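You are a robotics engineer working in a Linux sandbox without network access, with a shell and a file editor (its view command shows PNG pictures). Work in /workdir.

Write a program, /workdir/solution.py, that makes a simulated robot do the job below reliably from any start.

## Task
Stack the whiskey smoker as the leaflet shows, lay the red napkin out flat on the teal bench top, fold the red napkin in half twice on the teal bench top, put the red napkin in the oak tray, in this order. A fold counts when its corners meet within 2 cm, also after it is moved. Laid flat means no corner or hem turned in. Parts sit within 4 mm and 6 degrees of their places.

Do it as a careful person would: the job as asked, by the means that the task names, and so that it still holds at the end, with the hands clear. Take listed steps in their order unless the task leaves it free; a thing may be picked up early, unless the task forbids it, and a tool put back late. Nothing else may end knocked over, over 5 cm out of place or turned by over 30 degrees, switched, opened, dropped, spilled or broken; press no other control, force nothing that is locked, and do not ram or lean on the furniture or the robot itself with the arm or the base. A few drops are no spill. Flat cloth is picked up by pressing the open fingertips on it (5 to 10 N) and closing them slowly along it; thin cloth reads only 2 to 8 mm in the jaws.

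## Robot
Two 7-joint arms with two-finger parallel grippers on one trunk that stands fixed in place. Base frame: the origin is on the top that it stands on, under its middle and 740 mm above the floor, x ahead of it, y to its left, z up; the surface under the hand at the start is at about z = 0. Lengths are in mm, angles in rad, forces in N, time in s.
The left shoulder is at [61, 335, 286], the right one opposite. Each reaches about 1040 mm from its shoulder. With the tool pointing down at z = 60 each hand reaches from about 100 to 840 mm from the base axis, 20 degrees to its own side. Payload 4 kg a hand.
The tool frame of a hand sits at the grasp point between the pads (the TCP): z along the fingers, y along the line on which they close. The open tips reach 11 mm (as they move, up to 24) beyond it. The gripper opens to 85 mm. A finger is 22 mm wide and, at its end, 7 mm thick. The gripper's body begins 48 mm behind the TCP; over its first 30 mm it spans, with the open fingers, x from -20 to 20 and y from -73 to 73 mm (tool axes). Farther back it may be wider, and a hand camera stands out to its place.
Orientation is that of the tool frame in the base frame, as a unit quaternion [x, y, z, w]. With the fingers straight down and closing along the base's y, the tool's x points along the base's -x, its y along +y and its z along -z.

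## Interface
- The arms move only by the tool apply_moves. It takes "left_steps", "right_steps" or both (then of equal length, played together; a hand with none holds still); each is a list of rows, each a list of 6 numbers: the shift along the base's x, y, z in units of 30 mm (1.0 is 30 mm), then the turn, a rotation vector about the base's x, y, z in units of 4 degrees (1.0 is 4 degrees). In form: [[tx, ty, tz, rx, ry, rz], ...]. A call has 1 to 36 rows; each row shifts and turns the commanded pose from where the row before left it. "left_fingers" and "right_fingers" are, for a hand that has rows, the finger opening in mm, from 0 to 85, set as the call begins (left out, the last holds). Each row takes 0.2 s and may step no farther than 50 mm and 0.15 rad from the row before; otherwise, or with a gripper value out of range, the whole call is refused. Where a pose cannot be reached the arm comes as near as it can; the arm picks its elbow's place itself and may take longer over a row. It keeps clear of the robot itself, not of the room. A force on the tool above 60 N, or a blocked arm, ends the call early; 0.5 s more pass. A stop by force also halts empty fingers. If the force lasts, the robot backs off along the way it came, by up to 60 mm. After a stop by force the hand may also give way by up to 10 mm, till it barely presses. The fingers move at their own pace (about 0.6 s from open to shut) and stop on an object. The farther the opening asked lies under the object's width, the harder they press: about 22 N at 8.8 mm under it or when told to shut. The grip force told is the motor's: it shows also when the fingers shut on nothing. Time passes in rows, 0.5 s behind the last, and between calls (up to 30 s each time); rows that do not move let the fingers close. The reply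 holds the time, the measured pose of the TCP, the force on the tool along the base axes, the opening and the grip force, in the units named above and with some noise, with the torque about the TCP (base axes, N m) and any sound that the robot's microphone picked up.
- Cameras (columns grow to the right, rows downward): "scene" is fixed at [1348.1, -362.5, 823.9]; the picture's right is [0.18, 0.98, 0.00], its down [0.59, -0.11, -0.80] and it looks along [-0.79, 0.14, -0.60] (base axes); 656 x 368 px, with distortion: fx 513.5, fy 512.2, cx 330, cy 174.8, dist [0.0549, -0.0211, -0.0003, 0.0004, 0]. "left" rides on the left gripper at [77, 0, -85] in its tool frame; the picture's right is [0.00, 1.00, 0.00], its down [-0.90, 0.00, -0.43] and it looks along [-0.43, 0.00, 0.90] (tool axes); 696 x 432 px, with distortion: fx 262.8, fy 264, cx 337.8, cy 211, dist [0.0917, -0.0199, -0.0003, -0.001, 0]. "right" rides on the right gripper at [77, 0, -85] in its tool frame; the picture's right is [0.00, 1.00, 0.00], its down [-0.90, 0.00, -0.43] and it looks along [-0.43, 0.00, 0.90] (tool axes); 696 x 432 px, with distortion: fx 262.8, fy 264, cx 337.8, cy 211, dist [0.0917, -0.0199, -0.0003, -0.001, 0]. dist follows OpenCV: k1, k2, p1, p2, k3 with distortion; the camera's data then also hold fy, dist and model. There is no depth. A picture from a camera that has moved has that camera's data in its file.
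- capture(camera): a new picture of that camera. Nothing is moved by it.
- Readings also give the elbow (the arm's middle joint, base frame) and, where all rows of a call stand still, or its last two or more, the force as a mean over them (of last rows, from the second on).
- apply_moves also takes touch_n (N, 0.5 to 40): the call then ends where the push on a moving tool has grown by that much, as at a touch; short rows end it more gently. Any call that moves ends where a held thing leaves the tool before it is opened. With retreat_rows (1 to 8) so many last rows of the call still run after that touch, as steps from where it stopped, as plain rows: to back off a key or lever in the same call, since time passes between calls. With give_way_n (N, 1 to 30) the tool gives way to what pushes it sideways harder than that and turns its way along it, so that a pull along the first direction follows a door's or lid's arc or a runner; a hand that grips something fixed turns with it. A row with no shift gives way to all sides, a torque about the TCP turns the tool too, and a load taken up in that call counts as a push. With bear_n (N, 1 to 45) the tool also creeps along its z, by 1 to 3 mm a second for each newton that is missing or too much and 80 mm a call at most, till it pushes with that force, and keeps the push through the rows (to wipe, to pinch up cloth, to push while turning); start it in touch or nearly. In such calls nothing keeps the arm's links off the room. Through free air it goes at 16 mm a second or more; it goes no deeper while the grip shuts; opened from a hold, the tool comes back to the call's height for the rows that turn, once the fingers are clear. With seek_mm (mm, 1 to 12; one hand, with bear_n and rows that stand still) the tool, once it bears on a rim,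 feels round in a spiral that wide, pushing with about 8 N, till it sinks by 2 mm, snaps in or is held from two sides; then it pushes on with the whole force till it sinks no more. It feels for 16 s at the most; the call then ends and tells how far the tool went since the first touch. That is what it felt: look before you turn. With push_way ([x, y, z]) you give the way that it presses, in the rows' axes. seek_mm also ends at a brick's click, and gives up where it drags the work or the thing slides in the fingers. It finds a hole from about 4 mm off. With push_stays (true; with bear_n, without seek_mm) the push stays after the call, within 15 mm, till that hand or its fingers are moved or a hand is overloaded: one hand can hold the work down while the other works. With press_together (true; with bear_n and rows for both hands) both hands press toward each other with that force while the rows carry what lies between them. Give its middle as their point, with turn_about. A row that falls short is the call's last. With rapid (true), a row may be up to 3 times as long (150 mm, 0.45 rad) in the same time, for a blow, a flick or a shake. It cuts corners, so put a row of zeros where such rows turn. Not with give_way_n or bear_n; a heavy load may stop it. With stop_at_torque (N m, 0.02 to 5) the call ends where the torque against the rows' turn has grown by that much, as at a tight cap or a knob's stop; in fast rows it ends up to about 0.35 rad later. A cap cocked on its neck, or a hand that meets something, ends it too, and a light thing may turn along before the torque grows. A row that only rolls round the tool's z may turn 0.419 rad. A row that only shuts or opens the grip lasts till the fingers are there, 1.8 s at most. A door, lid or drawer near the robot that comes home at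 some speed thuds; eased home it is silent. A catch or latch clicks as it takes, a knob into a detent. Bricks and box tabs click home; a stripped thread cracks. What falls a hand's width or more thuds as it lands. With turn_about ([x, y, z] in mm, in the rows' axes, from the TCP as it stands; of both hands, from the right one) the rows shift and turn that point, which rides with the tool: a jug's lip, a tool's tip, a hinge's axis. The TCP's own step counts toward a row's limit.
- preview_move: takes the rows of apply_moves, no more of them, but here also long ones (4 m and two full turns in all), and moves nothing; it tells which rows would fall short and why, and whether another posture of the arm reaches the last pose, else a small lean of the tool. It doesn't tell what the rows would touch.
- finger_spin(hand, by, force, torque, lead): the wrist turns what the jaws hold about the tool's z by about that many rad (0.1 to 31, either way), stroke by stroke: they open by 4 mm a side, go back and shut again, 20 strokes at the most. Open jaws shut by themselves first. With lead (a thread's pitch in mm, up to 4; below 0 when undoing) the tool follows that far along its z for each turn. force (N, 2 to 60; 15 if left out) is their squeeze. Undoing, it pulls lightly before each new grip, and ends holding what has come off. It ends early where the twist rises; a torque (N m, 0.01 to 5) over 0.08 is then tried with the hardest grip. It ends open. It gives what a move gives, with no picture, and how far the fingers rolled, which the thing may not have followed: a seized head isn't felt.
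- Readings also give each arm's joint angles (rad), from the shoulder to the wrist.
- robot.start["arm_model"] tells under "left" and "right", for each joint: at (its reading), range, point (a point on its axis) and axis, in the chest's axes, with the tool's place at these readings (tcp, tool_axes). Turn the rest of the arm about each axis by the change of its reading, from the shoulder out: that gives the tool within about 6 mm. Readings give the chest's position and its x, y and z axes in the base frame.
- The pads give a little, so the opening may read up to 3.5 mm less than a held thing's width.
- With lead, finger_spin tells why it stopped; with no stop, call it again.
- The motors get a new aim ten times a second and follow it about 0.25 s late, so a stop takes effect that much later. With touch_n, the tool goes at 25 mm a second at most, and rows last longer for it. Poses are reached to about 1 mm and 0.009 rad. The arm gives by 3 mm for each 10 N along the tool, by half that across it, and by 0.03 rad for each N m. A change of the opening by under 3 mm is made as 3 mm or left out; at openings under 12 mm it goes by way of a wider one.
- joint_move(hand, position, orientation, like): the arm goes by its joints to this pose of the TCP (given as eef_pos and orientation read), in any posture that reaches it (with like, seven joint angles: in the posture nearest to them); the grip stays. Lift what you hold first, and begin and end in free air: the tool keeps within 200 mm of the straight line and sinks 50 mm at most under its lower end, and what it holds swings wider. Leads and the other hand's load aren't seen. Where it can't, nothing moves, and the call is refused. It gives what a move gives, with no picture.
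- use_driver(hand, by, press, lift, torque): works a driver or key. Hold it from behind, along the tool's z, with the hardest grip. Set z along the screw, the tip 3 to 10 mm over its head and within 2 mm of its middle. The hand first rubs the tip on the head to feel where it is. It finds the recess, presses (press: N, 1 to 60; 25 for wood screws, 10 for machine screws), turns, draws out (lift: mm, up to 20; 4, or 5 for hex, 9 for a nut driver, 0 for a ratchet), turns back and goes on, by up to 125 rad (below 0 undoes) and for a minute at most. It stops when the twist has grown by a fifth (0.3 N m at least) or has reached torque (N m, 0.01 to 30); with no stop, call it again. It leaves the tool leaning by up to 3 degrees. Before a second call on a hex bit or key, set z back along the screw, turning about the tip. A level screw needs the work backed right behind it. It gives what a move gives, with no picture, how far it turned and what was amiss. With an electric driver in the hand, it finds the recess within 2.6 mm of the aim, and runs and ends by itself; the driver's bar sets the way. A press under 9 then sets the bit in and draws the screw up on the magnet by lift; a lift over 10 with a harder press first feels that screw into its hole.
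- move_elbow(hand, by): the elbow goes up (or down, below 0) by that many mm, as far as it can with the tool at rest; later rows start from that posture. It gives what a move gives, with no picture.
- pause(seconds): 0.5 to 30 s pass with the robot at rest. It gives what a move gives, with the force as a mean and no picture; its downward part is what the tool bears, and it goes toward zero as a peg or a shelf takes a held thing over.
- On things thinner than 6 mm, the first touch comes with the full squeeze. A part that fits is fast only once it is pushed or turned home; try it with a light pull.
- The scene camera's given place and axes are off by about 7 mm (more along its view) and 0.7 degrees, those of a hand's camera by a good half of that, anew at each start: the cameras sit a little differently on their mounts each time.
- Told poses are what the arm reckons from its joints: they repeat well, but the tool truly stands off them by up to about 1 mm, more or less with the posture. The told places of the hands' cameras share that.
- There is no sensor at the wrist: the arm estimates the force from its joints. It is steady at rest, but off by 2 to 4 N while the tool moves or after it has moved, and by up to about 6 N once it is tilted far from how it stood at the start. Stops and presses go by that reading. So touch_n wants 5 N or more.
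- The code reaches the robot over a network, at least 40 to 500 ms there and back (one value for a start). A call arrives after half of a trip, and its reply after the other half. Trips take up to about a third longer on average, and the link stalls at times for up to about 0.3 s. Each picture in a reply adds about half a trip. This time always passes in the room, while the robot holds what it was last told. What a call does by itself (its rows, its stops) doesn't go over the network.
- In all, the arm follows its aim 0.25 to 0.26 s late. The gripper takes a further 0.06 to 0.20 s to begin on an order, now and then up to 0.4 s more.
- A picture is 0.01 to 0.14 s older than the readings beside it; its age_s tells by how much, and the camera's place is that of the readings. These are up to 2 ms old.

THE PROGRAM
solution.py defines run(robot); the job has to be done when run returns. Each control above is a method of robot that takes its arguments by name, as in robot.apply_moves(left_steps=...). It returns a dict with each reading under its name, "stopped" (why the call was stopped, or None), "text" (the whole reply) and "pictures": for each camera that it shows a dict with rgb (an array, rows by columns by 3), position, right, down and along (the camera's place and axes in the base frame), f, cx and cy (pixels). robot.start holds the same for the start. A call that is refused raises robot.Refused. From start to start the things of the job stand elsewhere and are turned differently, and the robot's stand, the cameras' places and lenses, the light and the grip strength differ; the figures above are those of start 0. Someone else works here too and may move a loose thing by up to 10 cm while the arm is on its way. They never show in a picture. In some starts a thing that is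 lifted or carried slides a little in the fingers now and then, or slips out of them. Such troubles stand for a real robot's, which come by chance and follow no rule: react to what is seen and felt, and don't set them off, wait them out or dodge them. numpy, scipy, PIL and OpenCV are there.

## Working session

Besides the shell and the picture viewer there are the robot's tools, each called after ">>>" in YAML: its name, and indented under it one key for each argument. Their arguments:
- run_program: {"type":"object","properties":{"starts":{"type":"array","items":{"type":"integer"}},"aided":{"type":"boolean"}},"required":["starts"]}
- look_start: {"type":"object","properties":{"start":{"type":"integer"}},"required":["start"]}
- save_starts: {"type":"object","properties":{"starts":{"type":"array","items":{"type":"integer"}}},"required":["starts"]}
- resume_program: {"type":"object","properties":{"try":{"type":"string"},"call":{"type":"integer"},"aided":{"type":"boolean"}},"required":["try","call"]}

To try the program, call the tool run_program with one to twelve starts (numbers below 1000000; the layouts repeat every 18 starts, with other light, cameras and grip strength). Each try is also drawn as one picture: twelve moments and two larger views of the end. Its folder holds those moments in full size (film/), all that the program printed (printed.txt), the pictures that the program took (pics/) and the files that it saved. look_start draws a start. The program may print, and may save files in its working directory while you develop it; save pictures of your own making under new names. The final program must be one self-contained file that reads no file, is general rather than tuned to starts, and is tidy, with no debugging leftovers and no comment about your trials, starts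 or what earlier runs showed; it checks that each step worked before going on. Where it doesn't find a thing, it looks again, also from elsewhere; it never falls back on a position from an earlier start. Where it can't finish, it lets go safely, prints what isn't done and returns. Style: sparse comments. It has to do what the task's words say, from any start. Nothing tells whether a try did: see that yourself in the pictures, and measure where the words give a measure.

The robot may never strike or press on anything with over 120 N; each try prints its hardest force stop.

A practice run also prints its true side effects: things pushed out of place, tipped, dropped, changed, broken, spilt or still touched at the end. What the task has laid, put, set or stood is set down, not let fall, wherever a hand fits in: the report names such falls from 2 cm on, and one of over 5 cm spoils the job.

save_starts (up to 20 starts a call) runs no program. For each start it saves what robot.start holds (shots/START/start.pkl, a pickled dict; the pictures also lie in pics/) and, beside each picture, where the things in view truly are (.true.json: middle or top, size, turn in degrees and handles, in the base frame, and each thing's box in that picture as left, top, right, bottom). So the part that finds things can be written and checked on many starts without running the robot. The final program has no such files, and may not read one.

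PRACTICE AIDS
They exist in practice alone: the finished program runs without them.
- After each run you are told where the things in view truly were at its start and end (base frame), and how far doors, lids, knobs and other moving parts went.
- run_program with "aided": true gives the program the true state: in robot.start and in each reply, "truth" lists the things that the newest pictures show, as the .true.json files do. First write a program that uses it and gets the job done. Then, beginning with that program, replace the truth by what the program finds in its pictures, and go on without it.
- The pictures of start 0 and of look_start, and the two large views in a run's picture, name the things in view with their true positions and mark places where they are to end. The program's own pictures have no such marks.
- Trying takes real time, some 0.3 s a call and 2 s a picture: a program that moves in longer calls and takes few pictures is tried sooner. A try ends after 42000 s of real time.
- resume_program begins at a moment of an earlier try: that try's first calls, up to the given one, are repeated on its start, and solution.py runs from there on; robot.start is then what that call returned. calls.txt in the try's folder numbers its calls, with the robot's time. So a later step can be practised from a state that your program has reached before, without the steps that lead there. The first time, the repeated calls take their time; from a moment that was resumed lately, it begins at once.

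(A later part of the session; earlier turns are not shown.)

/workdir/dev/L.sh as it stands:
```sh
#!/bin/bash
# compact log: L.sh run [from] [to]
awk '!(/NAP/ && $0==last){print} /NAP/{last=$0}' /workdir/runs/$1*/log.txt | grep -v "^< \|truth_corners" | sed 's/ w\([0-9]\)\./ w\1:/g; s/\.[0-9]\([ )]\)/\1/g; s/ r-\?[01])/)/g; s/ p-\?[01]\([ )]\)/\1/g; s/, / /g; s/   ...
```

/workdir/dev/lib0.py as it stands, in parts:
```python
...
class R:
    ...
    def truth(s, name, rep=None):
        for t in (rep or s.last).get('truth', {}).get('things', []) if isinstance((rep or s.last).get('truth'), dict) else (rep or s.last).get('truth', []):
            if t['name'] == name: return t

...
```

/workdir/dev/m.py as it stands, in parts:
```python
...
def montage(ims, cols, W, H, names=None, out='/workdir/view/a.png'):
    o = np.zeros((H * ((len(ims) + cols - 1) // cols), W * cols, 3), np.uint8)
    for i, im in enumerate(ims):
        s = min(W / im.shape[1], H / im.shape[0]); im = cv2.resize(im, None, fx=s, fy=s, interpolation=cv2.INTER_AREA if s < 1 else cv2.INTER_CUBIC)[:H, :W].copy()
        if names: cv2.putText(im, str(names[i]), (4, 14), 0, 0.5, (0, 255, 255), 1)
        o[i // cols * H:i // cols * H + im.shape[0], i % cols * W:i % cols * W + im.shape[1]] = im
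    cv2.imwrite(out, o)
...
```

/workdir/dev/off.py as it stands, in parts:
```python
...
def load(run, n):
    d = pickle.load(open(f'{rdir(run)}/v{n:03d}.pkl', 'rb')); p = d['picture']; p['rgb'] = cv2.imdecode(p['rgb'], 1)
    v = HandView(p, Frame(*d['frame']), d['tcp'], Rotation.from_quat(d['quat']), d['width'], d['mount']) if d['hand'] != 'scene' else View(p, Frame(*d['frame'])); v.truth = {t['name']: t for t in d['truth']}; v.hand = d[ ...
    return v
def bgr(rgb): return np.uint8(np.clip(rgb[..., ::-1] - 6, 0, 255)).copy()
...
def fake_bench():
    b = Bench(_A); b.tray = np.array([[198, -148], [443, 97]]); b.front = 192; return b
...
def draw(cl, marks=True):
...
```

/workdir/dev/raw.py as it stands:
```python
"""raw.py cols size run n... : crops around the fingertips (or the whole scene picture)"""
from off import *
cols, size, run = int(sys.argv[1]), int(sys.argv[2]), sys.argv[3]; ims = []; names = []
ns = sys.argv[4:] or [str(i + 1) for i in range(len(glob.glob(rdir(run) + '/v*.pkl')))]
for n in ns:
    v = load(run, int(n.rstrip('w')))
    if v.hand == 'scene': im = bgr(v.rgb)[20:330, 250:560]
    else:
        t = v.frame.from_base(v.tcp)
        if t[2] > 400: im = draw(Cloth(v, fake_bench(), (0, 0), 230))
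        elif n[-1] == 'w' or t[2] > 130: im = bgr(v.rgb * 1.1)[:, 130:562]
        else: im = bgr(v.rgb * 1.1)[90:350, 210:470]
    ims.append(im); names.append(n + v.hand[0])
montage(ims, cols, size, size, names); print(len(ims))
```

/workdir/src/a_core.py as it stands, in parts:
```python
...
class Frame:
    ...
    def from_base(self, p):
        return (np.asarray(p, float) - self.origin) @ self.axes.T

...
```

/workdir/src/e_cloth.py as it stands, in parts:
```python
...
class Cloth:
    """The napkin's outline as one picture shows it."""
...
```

```bash
cd /workdir/dev; python3 raw.py 4 400 037_start103 38 && cp ../view/a.png ../view/b.png; python3 - <<'E'
from off import *
ims=[];names=[]
for run,n in (('100',42),('103',38),('104',37),('107',40),('108',36),('109',42),('110',39),('112',41),('116',38),('117',65),('104',66),('108',58)):
    v=load('037_start'+run,n); ims.append(draw(Cloth(v,fake_bench(),(0,40),200),False)); 
    t=v.truth['red napkin']; im=ims[-1]
    for p in v.frame.from_base(t['own_corners']): cv2.circle(im, tuple(np.int32((p[:2]-[-200,-160])/(200/300)).tolist()), 4, (255,0,0), 2)
    names.append(run+' '+str(n))
montage(ims,4,450,450,names)
E
```

```text
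1
```

View /workdir/view/a.png

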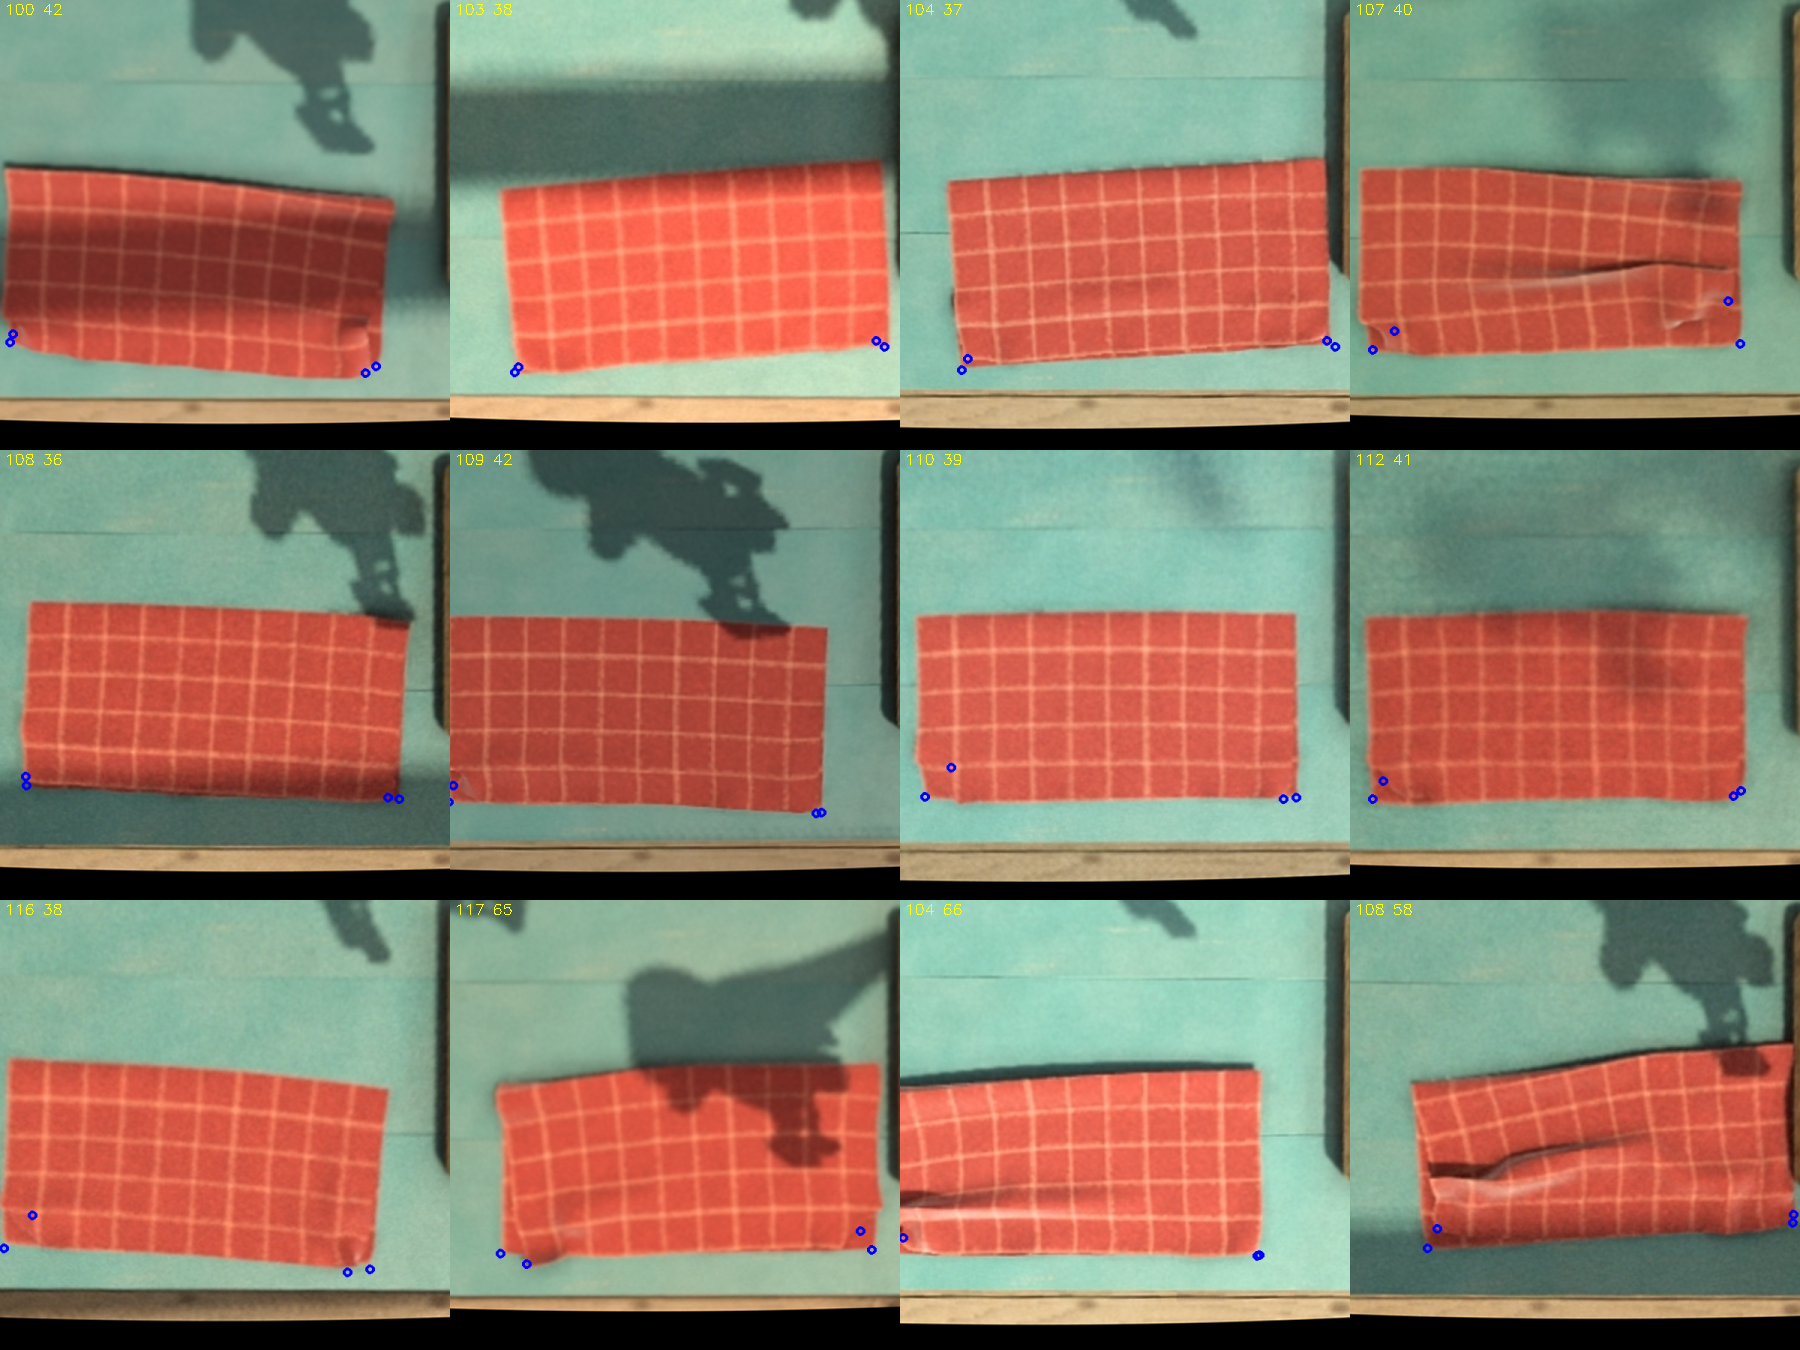

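```bash
cd /workdir; ls runs | tr '\n' ' '; for i in 4 5 6 7 8 9 10; do echo "--- x$i"; cat dev/x$i.py; done | cut -c1-220
```

```text
002_start6 003_start0 004_start0 005_start0 006_start0 007_start0 008_start0 009_start0 010_start0 011_start0 012_start0 013_start0 014_start0 015_start0 016_start4 017_start0 018_start0 019_start1 019_start10 019_start14 019_start16 019_start17 019_start2 019_start3 019_start4 019_start5 019_start6 019_start8 019_start9 020_start1 020_start10 020_start14 020_start17 020_start4 020_start9 021_start1 021_start10 021_start17 022_start1 022_start10 022_start17 022_start4 023_start1 023_start19 023_start37 024_start37 025_start37 026_start37 027_start37 028_start37 029_start37 030_start37 031_start37 032_start37 033_start37 034_start37 035_start37 036_start100 036_start101 036_start102 036_start103 036_start104 036_start105 036_start106 036_start107 037_start100 037_start103 037_start104 037_start107 037_start108 037_start109 037_start110 037_start112 037_start116 037_start117 --- x4


def four(cloth):
    box = cv2.boxPoints(cv2.minAreaRect(np.float32(cloth.points))).astype(float); mid = box.mean(0); out = {}
    for i, p in enumerate(box):
        inward = unit(unit(box[i - 1] - p) + unit(box[(i + 1) % 4] - p))
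        c = min(cloth.corners, key=lambda c: norm(c.place - p))
        out[tuple(np.sign(p - mid).astype(int))] = c if c.flaw < 2.5 and norm(c.place - p) < 25 else Corner(0, c.place if norm(c.place - p) < 25 else p, inward, 5)
    return out

def run(robot):
    arms, bench = restore(robot); n = Napkin(arms, bench)
    # iron
    C, _ = truth_corners(arms); c = C[3, :2]; inward = unit(C[1, :2] - c)
    arms.travel(200, dict(left=0), right=n.PARKED['right'], left=Pose(*(c + 22 * inward), 60, 45))
    arms.move(left=[Pose(*(c + 22 * inward), 29.5, 45), Pose(*(c - 2 * inward), 29.5, 45)], speed=12)
    arms.rest(['left'], 6, bear_n=12)
    arms.move(left=Pose(*c, 95, 45)); log('RESULT iron', C[3], truth_corners(arms, 'left')[0][3])
    k = four(n.overview())
    n.fold(dict(left=k[1, -1], right=k[-1, -1]), dict(left=k[1, 1], right=k[-1, 1]), dict(left=45, right=135), dict(left=90, right=-90), dict(left=0, right=0))
    k = four(n.overview())
    rel = n.release
    def release(*a):
        truth_corners(arms); nap(); arms.look_across(); rel(*a)
    n.release = release
    n.fold(dict(left=k[-1, 1], right=k[-1, -1]), dict(left=k[1, 1], right=k[1, -1]), dict(left=225, right=135), dict(left=-90, right=90), dict(left=-15, right=25))
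    k = four(n.overview())
--- x5
def run(robot):
    arms, bench = restore(robot); n = Napkin(arms, bench)
    k = four(n.overview())
    G = dict(left=(35, 47), right=(45, 30))
    for hand, key, h in (('left', (1, 1), 135), ('right', (-1, 1), 45)):
        xpinch(arms, hand, k[key].place, k[key].inward, h, *G[hand])
    half = (arms.pose('left').u - arms.pose('right').u) / 2 + 2; f = bench.front
    n.carry([(half, 140, 80, -35), (half, 60, 200, -10), (half, 100, 370, 0)])
    arms.look_across()
    n.carry([(half, f + 40, 370, 0), (half, f + 40, 170, 0), (half, f - 20, 80, 0), (half, -135, 60, 10)])
    for h in HANDS: arms.look(h)
    n.carry([(half, -110, 80, 10), (half, 0, 160, 0)], 30)
    for h in HANDS: arms.look(h)
    C, _ = truth_corners(arms); nap()
    low = C[np.argsort(C[:, 2])[:2], :2]; low = low[np.argsort(low[:, 0])]; e = unit(low[1] - low[0]); m = np.array([e[1], -e[0]])
    inward = dict(right=unit(e + m), left=unit(m - e)); ends = dict(right=low[0] + inward['right'] * G['right'][1], left=low[1] + inward['left'] * G['left'][1])
    arms.move(speed=20, **{h: [Pose(*(ends[h] + 25 * m), 60, 90 - MIRROR[h] * 35), Pose(*ends[h], 33, 90 - MIRROR[h] * 45)] for h in HANDS})
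    for h in HANDS: arms.look(h)
    nap()
    xrelease(arms, {h: -inward[h] for h in HANDS}, {h: G[h][0] for h in HANDS})
    n.overview()
--- x6
def xpinch(arms, hand, tip, inward, near, opening, bite, force=8):
    h = near + wrap(2 * (heading_of(inward) + 90 - near)) / 2
    pose = Pose(*(tip + inward * (bite - opening / 2)), tip_reach(opening) + 5, h)
    arms.travel(110, {hand: opening}, **{hand: pose})
    arms.rest([hand], 3, bear_n=force)
    arms.play({hand: [row(arms, inward * opening / 2)]}, {hand: 13}, bear_n=force)
    arms.rest([hand], 2, 0, bear_n=force)
    truth_corners(arms, hand); nap()

def xfold(n, k, d, heads, G, s0, mid, pitch):
    arms = n.arms; d = np.array(d, float)
    for hand in HANDS: xpinch(arms, hand, k[hand].place, k[hand].inward, heads[hand], *G)
    P = {h: arms.pose(h) for h in HANDS}
    e = np.array([d[1], -d[0]]); half = norm(np.subtract(P['left'][:2], P['right'][:2])) / 2 + 1
    s1 = (np.add(P['left'][:2], P['right'][:2]) / 2) @ d; t1 = (np.add(P['left'][:2], P['right'][:2]) / 2) @ e
    def st(s, z, t=mid): return {h: Pose(*(d * s + e * (t - MIRROR[h] * half)), z + 24.5, heads[h], pitch[h]) for h in HANDS}
    def go(L, speed=40): return arms.move(speed=speed, **{h: [x[h] for x in L] for h in HANDS})
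    go([st(s1 - 20, 45, t1), st(s1 - 50, 90, t1)])
    for h in HANDS: arms.look(h)
    nap()
    go([st(s1 - 130, 220, t1), st(s1 - 130, 345), st(s0 + 60, 335)])
    arms.rest(HANDS, 2); arms.look_across()
    go([st(s0 + 35, 315), st(s0 - 140, 190), st(s0 - 185, 150)], 30)
    for h in HANDS: arms.look(h)
    C, _ = truth_corners(arms); nap()
    cl = {h: Cloth(arms.look(h), n.bench, d * s0 + e * (mid - MIRROR[h] * (half + G[1] * .7)), 90) for h in HANDS}
    T = {h: max(cl[h].corners, key=lambda c: c.place @ (d - MIRROR[h] * e)).place for h in HANDS}
    e2 = unit(T['left'] - T['right']); d2 = np.array([-e2[1], e2[0]])
    inward = {h: unit(MIRROR[h] * e2 - d2) for h in HANDS}; mid2 = (T['left'] + T['right']) / 2 - d2 * G[1] * .707
    log('targets', T['left'], T['right'])
    a = 25
    def leg(z): return {h: Pose(*(mid2 - MIRROR[h] * half * e2 - d2 * (np.sqrt(z * z + 2 * a * z) - a * np.arccosh(1 + z / a))), z + 24.5, heads[h], pitch[h] * min(z / 60, 1)) for h in HANDS}
    go([leg(z) for z in (135, 100, 65, 35, 18, 10)], 25)
    for h in HANDS: arms.look(h)
    nap()
    arms.rest(HANDS, 1, 30)
    arms.move(**{h: arms.raised(h, 95) for h in HANDS}, speed=30)
    for h in HANDS: arms.look(h)

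def run(robot):
    arms, bench = restore(robot); n = Napkin(arms, bench)
    k = four(n.overview())
    xfold(n, dict(left=k[1, 1], right=k[-1, 1]), (0, 1), dict(left=135, right=45), (45, 30), 120, 0, dict(left=0, right=0))
    k = four(n.overview())
    xfold(n, dict(left=k[-1, 1], right=k[-1, -1]), (-1, 0), dict(left=225, right=135), (40, 52), 70, 20, dict(left=-10, right=12))
    n.overview()
--- x7
def xtake(n, k, heads, bite):
    n.arms.travel(150, {h: bite.opening for h in k}, **{h: n.grip_at(c, heads[h], bite)._replace(z=95, pitch=PITCH.get(h, 0)) for h, c in k.items()})
    for h, c in k.items():
        n.pinch(h, c, heads[h], bite); truth_corners(n.arms, h); nap()
PITCH = {}
def xfold(n, k, d, heads, hang, pitch, bite, path, s0, mid):
    arms = n.arms; d = np.array(d, float)
    xtake(n, k, heads, bite)
    P = {h: arms.pose(h) for h in HANDS}
    e = np.array([d[1], -d[0]]); half = norm(np.subtract(P['left'][:2], P['right'][:2])) / 2 + 1
    s1 = (np.add(P['left'][:2], P['right'][:2]) / 2) @ d; t1 = (np.add(P['left'][:2], P['right'][:2]) / 2) @ e
    def st(s, z, t=mid, w=1): return {h: Pose(*(d * s + e * (t - MIRROR[h] * half)), z, heads[h] + w * (hang[h] - heads[h]), pitch[h]) for h in HANDS}
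    def go(L, speed=40): return arms.move(speed=speed, **{h: [x[h] for x in L] for h in HANDS})
    go([st(s1 - 15, 65, t1, 0), st(s1 - 45, 115, t1, 0.3)])
    for h in HANDS: arms.look(h)
    nap()
    go([st(s1 - 100, 260, t1)] + [st(*p) for p in path[0]])
    arms.look_across()
    go([st(*p) for p in path[1]], 30)
    for h in HANDS: arms.look(h)
    nap()
    T = {h: d * s0 + e * (mid - MIRROR[h] * (half + bite.depth * .7)) for h in HANDS}
    def leg(z, slack=0):
        a = 25; w = np.clip((z - 40) / 90, 0, 1)
        e2 = unit(T['left'] - T['right']); d2 = np.array([-e2[1], e2[0]]); mid2 = (T['left'] + T['right']) / 2 - d2 * bite.depth * .707
        return {h: Pose(*(mid2 - MIRROR[h] * half * e2 - d2 * (slack + np.sqrt(z * z + 2 * a * z) - a * np.arccosh(1 + z / a))), z + 24.5, heads[h] + w * (hang[h] - heads[h]), pitch[h] * min(z / 60, 1)) for h in HANDS}
    for z, slack in ((135, 30), (90, 10)):
        go([leg(z, slack)], 25)
        for h in HANDS:
            cl = Cloth(arms.look(h), n.bench, T[h], 90)
            near = [c for c in cl.corners if c.inward @ (d - MIRROR[h] * e) < -0.9 and norm(c.place - T[h]) < 70]
            if near: T[h] = max(near, key=lambda c: c.place @ (d - MIRROR[h] * e)).place
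        log('targets', T['left'], T['right'])
    go([leg(z) for z in (65, 35, 18, 10)], 25)
    for h in HANDS: arms.look(h)
    nap()
    arms.rest(HANDS, 1, 30)
    arms.move(**{h: arms.raised(h, 95) for h in HANDS}, speed=30)
    for h in HANDS: arms.look(h)

def run(robot):
    arms, bench = restore(robot); n = Napkin(arms, bench); f = bench.front
    k = four(n.overview())
    xfold(n, dict(left=k[1, 1], right=k[-1, 1]), (0, 1), dict(left=135, right=45), dict(left=90, right=90), dict(left=0, right=0), TIP,
          ([(120, 370), (f + 40, 370)], [(f + 40, 190), (f - 20, 120), (-90, 120)]), 150, 0)
    k = four(n.overview())
    H = dict(left=225, right=135)
    xfold(n, dict(left=k[-1, 1], right=k[-1, -1]), (-1, 0), H, H, dict(left=-10, right=12), RIDGE,
          ([(30, 360), (110, 355)], [(85, 325), (-80, 170), (-150, 160)]), 50, 40)
    n.overview()
--- x8
def test(arms, hand, edge, inward, h, opening, depth, roll, bear):
    inward = np.array(inward, float); at = np.array(edge) + inward * (depth - opening / 2 - 24 * np.sin(np.radians(roll)))
    pose = Pose(*at, tip_reach(opening) + 5 + 0.5 * roll, h, 0, roll * np.sign(way(h + 90) @ inward))
    log('TEST', np.array(edge), opening, depth, roll, bear)
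    arms.travel(90, {hand: opening}, **{hand: pose})
    arms.rest([hand], 3, bear_n=8)
    step = row(arms, inward * opening / 4)
    if bear: arms.play({hand: [step] * 2}, {hand: 0}, bear_n=8)
    else: arms.play({hand: [step + [0, 0, (tip_reach(0) - tip_reach(opening) - opening / 2 * np.sin(np.radians(roll))) / 60, 0, 0, 0]] * 2 + [np.zeros(6)] * 2}, {hand: 0})
    arms.look(hand)
    p = arms.pose(hand)
    arms.move(**{hand: p._replace(z=65, roll=0)}, fingers={hand: 0}, speed=20, within=8)
    truth_corners(arms, hand); nap()
    arms.move(**{hand: p._replace(z=32, roll=0)}, speed=20, within=8)
    arms.rest([hand], 1, 30)
    arms.move(**{hand: p._replace(z=90, roll=0)})
    truth_corners(arms, hand); nap()

def run(robot):
    arms, bench = restore(robot); n = Napkin(arms, bench)
    test(arms, 'right', (-181, 122), (1, 0), 180, 45, 35, 5, 0)
    arms.travel(200, right=n.PARKED['right'])
    test(arms, 'left', (155, 132), (-1, 0), 180, 45, 35, 8, 0)
    test(arms, 'left', (0, 165), (0, -1), 90, 45, 35, 5, 0)
    test(arms, 'left', (163, 11), unit(np.array([-1, 1.])), 45, 50, 40, 5, 0)
    arms.travel(200, left=n.PARKED['left'])
    test(arms, 'right', (-178, 12), (1, 0), 180, 45, 35, 5, 0)
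--- x9
def xfold(n, k, d, e, heads, hang, pitch, bite, path, s0, mid, short, inset=None):
    arms = n.arms; d = np.array(d, float); e = np.array(e, float)
    inset = inset or (bite.depth * .707, bite.depth * .707)
    arms.travel(150, {h: bite.opening for h in k}, **{h: n.grip_at(c, heads[h], bite)._replace(z=95, pitch=pitch[h] * (h == 'right')) for h, c in k.items()})
    for h, c in k.items():
        if pitch[h] and h == 'right': arms.move(right=arms.pose(h)._replace(pitch=0))
        n.pinch(h, c, heads[h], bite)
        if pitch[h] and h == 'left':
            arms.move(left=arms.pose(h)._replace(z=45, pitch=pitch[h], roll=0), within=8)
        truth_corners(n.arms, h); nap()
    P = {h: arms.pose(h) for h in HANDS}
    half = norm(np.subtract(P['left'][:2], P['right'][:2])) / 2 + 1
    s1 = (np.add(P['left'][:2], P['right'][:2]) / 2) @ d; t1 = (np.add(P['left'][:2], P['right'][:2]) / 2) @ e
    def st(s, z, t=mid, w=1): return {h: Pose(*(d * s + e * (t - MIRROR[h] * half)), z, heads[h] + w * (hang[h] - heads[h]), pitch[h] / 2) for h in HANDS}
    def go(L, speed=40): return arms.move(speed=speed, **{h: [x[h] for x in L] for h in HANDS})
    go([st(s1 - 15, 65, t1, 0), st(s1 - 30, 90, t1, 0.3)])
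    for h in HANDS: arms.look(h)
    nap()
    go([st(s1 - 100, 260, t1)] + [st(*p) for p in path[0]])
    arms.look_across()
    go([st(*p) for p in path[1]], 30)
    for h in HANDS: arms.look(h)
    nap()
    T = {h: d * s0 + e * (mid - MIRROR[h] * (half + inset[1])) for h in HANDS}
    def leg(z, slack=0):
        a = 25; w = np.clip((z - 40) / 90, 0, 1)
        e2 = unit(T['left'] - T['right']); d2 = unit(d - e2 * (d @ e2)); mid2 = (T['left'] + T['right']) / 2 - d2 * (inset[0] - short[0]) + e2 * short[1]
        return {h: Pose(*(mid2 - MIRROR[h] * half * e2 - d2 * (slack + np.sqrt(z * z + 2 * a * z) - a * np.arccosh(1 + z / a))), z + 24.5, heads[h] + w * (hang[h] - heads[h]), pitch[h] / 2) for h in HANDS}
    for z, slack in ((135, 30), (90, 10)):
        go([leg(z, slack)], 25)
        for h in HANDS:
            cl = Cloth(arms.look(h), n.bench, T[h], 90)
            near = [c for c in cl.corners if c.inward @ (d - MIRROR[h] * e) < -0.9 and norm(c.place - T[h]) < 70]
            if near: T[h] = max(near, key=lambda c: c.place @ (d - MIRROR[h] * e)).place
        log('targets', T['left'], T['right'])
    go([leg(65), leg(35), leg(20), leg(10)], 25)
    for h in HANDS: arms.look(h)
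    nap(); arms.rest(HANDS, 1, 30)
    arms.move(**{h: arms.raised(h, 95) for h in HANDS}, speed=30, within=8)
    for h in HANDS: arms.look(h)

def fold2(n):
    k = four(n.overview())
    H = dict(left=135, right=45)
    xfold(n, dict(left=k[1, 1], right=k[1, -1]), (1, 0), (0, 1), H, H, dict(left=-12, right=-12), LAYERS,
          ([(60, 360), (165, 355)], [(145, 325), (-20, 170), (-85, 160)]), 110, 50, (6, 4))

def stow(n):
    arms = n.arms
    k = four(n.overview())[1, 1]
    arms.travel(150, {'left': 56}, right=n.PARKED['right'], left=n.grip_at(k, 135, ALL)._replace(z=95))
    n.pinch('left', k, 135, ALL); truth_corners(arms, 'left'); nap()
    p = arms.pose('left')
    arms.move(left=p._replace(u=p.u - 15, v=p.v - 15, z=80, roll=0)); truth_corners(arms, 'left'); nap()
    c = n.bench.tray.mean(0)
    arms.move(left=[Pose(p.u - 70, p.v - 70, 200, 135), Pose(p.u - 60, p.v - 60, 290, 135), Pose(*(c + [95, -95]), 290, 225)])
    arms.look_across()
    arms.move(left=[Pose(*(c + [85, -85]), 235, 225), Pose(*(c + [0, 0]), 135, 225), Pose(*(c + [-57, 57]), 45, 225)], speed=25)
    truth_corners(arms, 'left'); nap()
    arms.rest(['left'], 1, 30)
    arms.move(left=arms.raised('left', 110)); arms.look('left')
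    arms.move(left=Pose(*(c + [-60, 30]), 300, 135)); truth_corners(arms, 'left'); nap()

ALL = Bite(56, 45, 7)
def run(robot):
    arms, bench = restore(robot); n = Napkin(arms, bench); f = bench.front
    fold2(n)
    stow(n)
--- x10
def show(arms, hand, tag):
    p = arms.pose(hand); arms.move(**{hand: p._replace(z=70, roll=0)}, within=8); c = truth_corners(arms, hand)[0]
    log('RES', tag, np.round(c).astype(int).tolist()); return c
def near(C, p): return C[np.argmin(norm(C[:, :2] - p))]
def press(arms, hand, at, h, force, rows, start=None):
    if start is None: arms.move(**{hand: Pose(*at, 50, h)}, fingers={hand: 0}); arms.move(**{hand: Pose(*at, 27, h)}, speed=8)
    else: arms.move(**{hand: [Pose(*start, 60, h), Pose(*start, 28, h), Pose(*at, 28, h)]}, fingers={hand: 0}, speed=12)
    arms.rest([hand], rows, bear_n=force)
def run(robot):
    arms, bench = restore(robot); n = Napkin(arms, bench)
    k = four(n.overview())
    c = k[-1, 1]
    arms.travel(150, {'right': 45}, right=n.grip_at(c, 45)._replace(z=95)); n.pinch('right', c, 45, TIP)
    p = arms.pose('right'); arms.move(right=p._replace(z=60), within=8); arms.move(right=p._replace(z=34)); arms.rest(['right'], 1, 30)
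    C = show(arms, 'right', 'pinched'); arms.state = robot.pause(seconds=8); C = show(arms, 'right', 'waited')
    t = near(C, c.place)[:2]
    press(arms, 'right', t + c.inward * 8, 45, 12, 2); C = show(arms, 'right', 'pressed 12N')
    t = near(C, c.place)[:2]
    press(arms, 'right', t + c.inward * 10, 45, 30, 25); C = show(arms, 'right', 'pressed 30N long')
    arms.travel(150, right=n.PARKED['right'])
    i = unit(np.array([-1, 1.])); t = near(C, (151, -155))[:2]
    arms.travel(150, left=Pose(*t, 80, 45)); show(arms, 'left', 'before')
    press(arms, 'left', t + i * 2, 45, 12, 2, start=t + i * 25); C = show(arms, 'left', 'swept 12N')
    t = near(C, (151, -155))[:2]
    press(arms, 'left', t + i * 3, 45, 30, 25); C = show(arms, 'left', 'pressed 30N long')
    c = Corner(0, np.array([165 - 48, 165.]), np.array([0, -1.]), 0)
    for bite in (Bite(45, 36, 0),):
        pose = n.grip_at(c, 90, bite); arms.travel(110, {'left': 45}, left=pose); arms.rest(['left'], 2, bear_n=8)
        f = arms.row(*c.inward * bite.opening / 4, 1.2)
        arms.play({'left': [f, f, arms.row(0, 0, 1.5)]}, {'left': 4}); arms.play({'left': [arms.row(0, 0, 1), arms.row(0, 0, 0)]}, {'left': 0})
        arms.look('left'); p = arms.pose('left'); arms.move(left=p._replace(z=100, v=p.v - 30), within=8); arms.look('left'); nap()
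        arms.move(left=p._replace(z=34), speed=20); arms.rest(['left'], 1, 30); show(arms, 'left', 'hem')
    n.overview()
```

```bash
cd /workdir/dev; python3 - <<'E'
from off import *
v=load('037_start110',39); print(v.truth['red napkin']); print(v.truth.keys()); print(v.truth['oak tray'])
E
ls ../runs/037_start116; cat ../runs/037_start116/printed.txt
```

```text
{'name': 'red napkin', 'centre': [484.0, -14.0, 1.0], 'corners': [[304.0, 44.0, 1.0], [545.0, -194.0, 1.0], [653.0, -73.0, 1.0], [418.0, 159.0, 4.0]], 'top_z': 8.0, 'own_corners': [[653.0, -73.0, 1.0], [418.0, 159.0, 4.0], [427.0, 152.0, 2.0], [618.0, -75.0, 1.0]], 'lies_open': 0.5}
dict_keys(['slate coaster', 'tasting glass', 'smoker chimney', 'chip basket', 'smoker lid', 'red napkin', 'teal bench top', 'tray', 'oak tray'])
{'name': 'oak tray', 'centre': [173.0, 152.0, 13.0], 'size': [245.0, 245.0, 25.0], 'yaw': 135.0, 'tilt': 0, 'foot_top_z': [0.0, 25.0]}
calls.txt
film
film.png
log.txt
pics
printed.txt
setup.pkl
solution.py
v001.pkl
v002.pkl
v003.pkl
v004.pkl
v005.pkl
v006.pkl
v007.pkl
v008.pkl
v009.pkl
v010.pkl
v011.pkl
v012.pkl
v013.pkl
v014.pkl
v015.pkl
v016.pkl
v017.pkl
v018.pkl
v019.pkl
v020.pkl
v021.pkl
v022.pkl
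v023.pkl
v024.pkl
v025.pkl
v026.pkl
v027.pkl
v028.pkl
v029.pkl
v030.pkl
v031.pkl
v032.pkl
v033.pkl
v034.pkl
v035.pkl
v036.pkl
v037.pkl
v038.pkl
v039.pkl
v040.pkl
v041.pkl
v042.pkl
v043.pkl
v044.pkl
v045.pkl
v046.pkl
v047.pkl
v048.pkl
v049.pkl
v050.pkl
v051.pkl
v052.pkl
v053.pkl
v054.pkl
not done: laying out, folding and stowing the napkin (the tray was not found)
```

```bash
cd /workdir; for r in 028 029 030 031 032 033 034; do echo "== $r: $(grep -c . runs/${r}*/log.txt) $(grep -o 'def xpinch\|def test\|def xtake\|def fold2\|def show' runs/${r}*/solution.py | tr '\n' ' ')"; done; dev/L.sh 031 | head -90
```

```text
== 028: 137 def xpinch def xtake 
== 029: 64 def xpinch def test 
== 030: 36 def xpinch def test 
== 031: 69 def xpinch def test 
== 032: 141 def xpinch 
== 033: 101 def xpinch def fold2 
== 034: 75 def xpinch def show 
TEST [-181 122] 45 35 5 0
 #1 t208 r(-171 122 30 h180 r-5) w44 g0 Fz1  
 #2 t210 r(-171 121 23 h180 r-5) w45 g1 Fz6 B 
 #3 t212 r(-149 123 25 h180 r-5) w1:5 g21 Fz8  
 r1 #5 t213 r(-148 121 60 h180) w1:5 g21 Fz-2  
  NAP [[-161 160 1] [-148 141 37] [134 156 25] [143 170 1]] open 0.49 top 48.0
 #7 t214 r(-149 123 32 h180) w1:5 g20 Fz-0  
 #8 t215 r(-149 123 32 h180) w30 g0 Fz-1  
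 #9 t216 r(-150 122 89 h180) w30 g0 Fz-0  
  NAP [[-171 161 1] [-165 150 9] [135 157 25] [144 171 1]] open 0 top 25.0
 #11 t219 r(-229 -59 330 h135) w30 g0 Fz-1  
TEST [155 132] 45 35 8 0
 #12 t224 l(146 131 31 h180 r8) w45 g0 Fz-0  
 #13 t225 l(145 131 25 h180 r8) w45 g2 Fz8 B 
 #14 t226 l(122 132 25 h180 r8) w0:0 g21 Fz10  
 l4 #16 t228 l(122 132 60 h180) w0:0 g20 Fz-0  
  NAP [[-177 160 1] [-171 150 8] [141 166 15] [134 173 1]] open 0.49 top 22.0
 #18 t229 l(121 132 31 h180) w0:0 g20 Fz-0  
 #19 t230 l(122 132 31 h180) w29 g0 Fz-0  
 #20 t231 l(123 131 91 h180) w29 g0 Fz-1  
  NAP [[-177 160 1] [-171 150 8] [141 166 14] [134 173 1]] open 0.49 top 22.0
TEST [0 165] 45 35 5 0
 #22 t236 l(-0 155 29 h90 r5) w44 g0 Fz0  
 #23 t237 l(-0 155 23 h90 r5) w45 g2 Fz10 B 
 #24 t238 l(-3 135 27 h90 r5) w4:8 g26 Fz12  
 l7 #26 t239 l(-0 131 58 h90) w1:5 g26 Fz0  
 #27 t240 l(-3 134 64 h90) w1:5 g25 Fz-2  
  NAP [[-177 160 1] [-166 149 9] [137 168 10] [130 171 1]] open 0.48 top 46.0
 #29 t242 l(-5 134 35 h90) w1:5 g25 Fz7  
 #30 t244 l(-5 134 36 h90) w29 g0 Fz-0  
 #31 t244 l(-1 135 86 h90) w29 g0 Fz-1  
 #32 t245 l(-3 135 89 h90) w29 g0 Fz-1  
  NAP [[-177 160 1] [-167 149 8] [137 167 8] [130 172 1]] open 0 top 21.0
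TEST [163 11] 50 40 5 0
 #34 t248 l(154 19 28 h45 r-5) w49 g0 Fz0  
 #35 t250 l(152 20 23 h45 r-4) w50 g1 Fz5 B 
 #36 t251 l(134 37 25 h45 r-5) w2:0 g26 Fz9  
 l10 #38 t252 l(134 38 61 h45) w1:5 g26 Fz-0  
  NAP [[-177 159 1] [-168 148 8] [147 161 9] [139 165 1]] open 0.49 top 47.0
 #40 t254 l(135 37 31 h45) w1:5 g26 Fz2  
 #41 t255 l(135 37 31 h45) w29 g0 Fz2  
 #42 t256 l(135 37 90 h45) w29 g0 Fz-0  
  NAP [[-177 159 1] [-168 148 8] [145 161 10] [139 165 1]] open 0 top 21.0
 #44 t259 l(264 70 300 h90) w29 g0 Fz-2  
TEST [-178 12] 45 35 5 0
 #45 t262 r(-167 11 28 h180 r-5) w45 g0 Fz-0  
 #46 t263 r(-168 11 22 h180 r-4) w46 g1 Fz8 B 
 #47 t265 r(-144 13 24 h180 r-5) w4:4 g8 Fz10  
 r13 #49 t266 r(-143 11 59 h180) w4:1 g8 Fz-1  
  NAP [[-188 141 1] [-176 124 2] [144 160 10] [139 164 1]] open 0.47 top 60.0
 #51 t267 r(-144 14 32 h180) w4:1 g8 Fz1  
 #52 t269 r(-144 13 32 h180) w30 g0 Fz0  
 #53 t270 r(-144 13 89 h180) w29 g0 Fz-1  
  NAP [[-186 149 1] [-177 133 2] [144 160 10] [139 164 1]] open 0 top 16.0
```

```bash
cd /workdir; dev/L.sh 029 | grep -v "^ #.*w29\|^ #.*w30" | head -70; echo; dev/L.sh 030 | head -40;  dev/L.sh 034 | grep "RES"
```

```text
TEST [-146.6 120.6] 36 8 1
 #1 t210 r(-146 120 27 h45) w36 g0 Fz0  
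 #2 t211 r(-146 121 23 h45) w36 g0 Fz8 B 
 #3 t212 r(-135 110 24 h45) w2:0 g26 Fz7 B 
 r1 #5 t214 r(-133 108 59 h45) w2:0 g26 Fz-1  
 #6 t215 r(-135 110 64 h45) w2:0 g26 Fz-1  
  NAP [[-173 148 1] [-140 116 17] [134 156 25] [143 170 1]] open 0 top 52.0
 #8 t216 r(-134 110 31 h45) w2:0 g25 Fz2  
TEST [-40 122] 40 8 0
 #12 t222 r(-39 122 28 h90) w40 g0 Fz0  
 #13 t223 r(-39 123 23 h90) w40 g2 Fz8 B 
 #14 t229 r(-39 125 25 h90) w3:6 g3 Fz7 B 
 r4 #16 t231 r(-39 122 59 h90) w1:5 g26 Fz-1  
 #17 t231 r(-40 125 66 h90) w1:5 g26 Fz-0  
  NAP [[-177 152 1] [-124 148 2] [132 176 9] [142 173 1]] open 0.47 top 57.0
 #19 t233 r(-39 125 31 h90) w1:5 g26 Fz0  
TEST [40 115] 60 15 0
 #23 t237 r(40 115 24 h90) w59 g0 Fz1  
 #24 t238 r(39 116 19 h90) w61 g4 Fz14 {'bear_n': 15} 
 #25 t244 r(40 116 24 h90) w3:2 g9 Fz15 {'bear_n': 15} 
 r7 #27 t245 r(40 115 57 h90) w2:7 g8 Fz-0  
 #28 t246 r(40 116 65 h90) w2:7 g8 Fz-1  
  NAP [[-176 152 1] [-127 154 2] [103 146 5] [134 161 1]] open 0.37 top 64.0
 #30 t248 r(40 115 32 h90) w2:7 g8 Fz2  
TEST [0 50] 40 5 0
 #34 t252 r(0 50 27 h90) w39 g0 Fz0  
 #35 t253 r(0 50 23 h90) w39 g0 Fz4 {'bear_n': 5} 
 #36 t259 r(0 50 25 h90) w1:5 g6 Fz5 {'bear_n': 5} 
 r10 #38 t260 r(0 49 62 h90) w1:5 g5 Fz-0  
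  NAP [[-177 148 1] [-130 153 2] [115 170 6] [147 175 1]] open 0.44 top 47.0
 #40 t261 r(1 51 32 h90) w1:5 g6 Fz0  
TEST [104.1 131.1] 40 8 0
 #44 t266 r(104 131 28 h135) w39 g0 Fz1  
 #45 t268 r(103 132 23 h135) w40 g1 Fz6 B 
 #46 t269 r(105 133 27 h136) w2:7 g26 Fz10 B 
 r13 #48 t270 r(103 130 59 h135) w1:5 g26 Fz-1  
 #49 t271 r(105 134 65 h136) w1:5 g26 Fz-0  
  NAP [[-171 146 1] [-124 150 2] [115 155 30] [146 146 1]] open 0.45 top 54.0
 #51 t272 r(105 133 32 h135) w1:5 g26 Fz2  

TEST [-182 156] 50 40 5 0
 #1 t210 r(-172 146 28 h45 r5) w50 g0 Fz-0  
 #2 t211 r(-173 147 22 h45 r5) w50 g1 Fz6 B 
 #3 t213 r(-156 130 25 h45 r4) w2:0 g27 Fz7  
 r1 #5 t214 r(-154 128 59 h45) w2:0 g26 Fz-1  
  NAP [[-155 129 37] [-153 129 37] [134 156 25] [143 170 1]] open 0.49 top 49.0
 #7 t215 r(-156 130 32 h45) w2:0 g26 Fz2  
 #8 t217 r(-156 130 32 h45) w29 g0 Fz0  
 #9 t218 r(-156 130 89 h45) w29 g0 Fz-0  
  NAP [[-174 148 1] [-170 146 2] [134 156 25] [143 170 1]] open 0 top 25.0
TEST [155 110] 45 35 5 0
 #11 t222 r(104 111 90 h162 r4) w44 g0 Fz-1  
 #12 t223 r(103 112 90 h162 r4) w44 g0 Fz-1  
 #13 t224 r(103 112 90 h162 r4) w44 g0 Fz-1  
 #14 t225 r(103 112 90 h162 r4) w44 g0 Fz-1  
Traceback (most recent call last):
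  File "solution.py" line 1193 in run
    _run(Counting(robot))
    ~~~~^^^^^^^^^^^^^^^^^
  File "solution.py" line 1113 in run
    test(arms 'right' (155 110) (-1 0) 180 45 35 5 0)
    ~~~~^^^^^^^^^^^^^^^^^^^^^^^^^^^^^^^^^^^^^^^^^^^^^^^^^^^^^^^
  File "solution.py" line 1096 in test
    arms.travel(90 {hand: opening} **{hand: pose})
    ~~~~~~~~~~~^^^^^^^^^^^^^^^^^^^^^^^^^^^^^^^^^^^^^
  File "solution.py" line 452 in travel
    return self.move(fingers=fingers **{hand: [self.raised(hand height) pose._replace(z=max(height pose.z)) pose]
           ~~~~~~~~~^^^^^^^^^^^^^^^^^^^^^^^^^^^^^^^^^^^^^^^^^^^^^^^^^^^^^^^^^^^^^^^^^^^^^^^^^^^^^^^^^^^^^^^^^^^^^^^^^^
  File "solution.py" line 443 in move
    raise Failed('a pose is out of reach')
<run_path>.Failed: a pose is out of reach

RES pinched [[-164 -168 1] [-161 151 1] [162 164 6] [151 -155 10]]
RES waited [[-164 -168 1] [-161 151 1] [162 164 6] [151 -155 10]]
RES pressed 12N [[-164 -168 1] [-165 155 1] [162 164 6] [151 -155 10]]
RES pressed 30N long [[-164 -168 1] [-167 158 1] [162 164 6] [151 -155 10]]
RES before [[-164 -168 1] [-167 158 1] [162 164 6] [151 -155 10]]
RES swept 12N [[-164 -168 1] [-167 158 1] [162 164 6] [153 -158 11]]
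RES pressed 30N long [[-164 -168 1] [-167 158 1] [162 164 6] [152 -155 10]]
RES hem [[-163 -166 1] [-133 160 1] [155 159 15] [155 -151 10]]
```

```bash
cd /workdir/dev; python3 - <<'E'
from off import *
ims=[];names=[]
for run,ns in (('034_start37',range(2,17)),):
    for n in ns:
        try: v=load(run,n)
        except: continue
        ims.append(bgr(v.rgb*1.1)[90:350,210:470]); names.append(str(n))
montage(ims,5,360,360,names)
E
```

```text
(no output)
```

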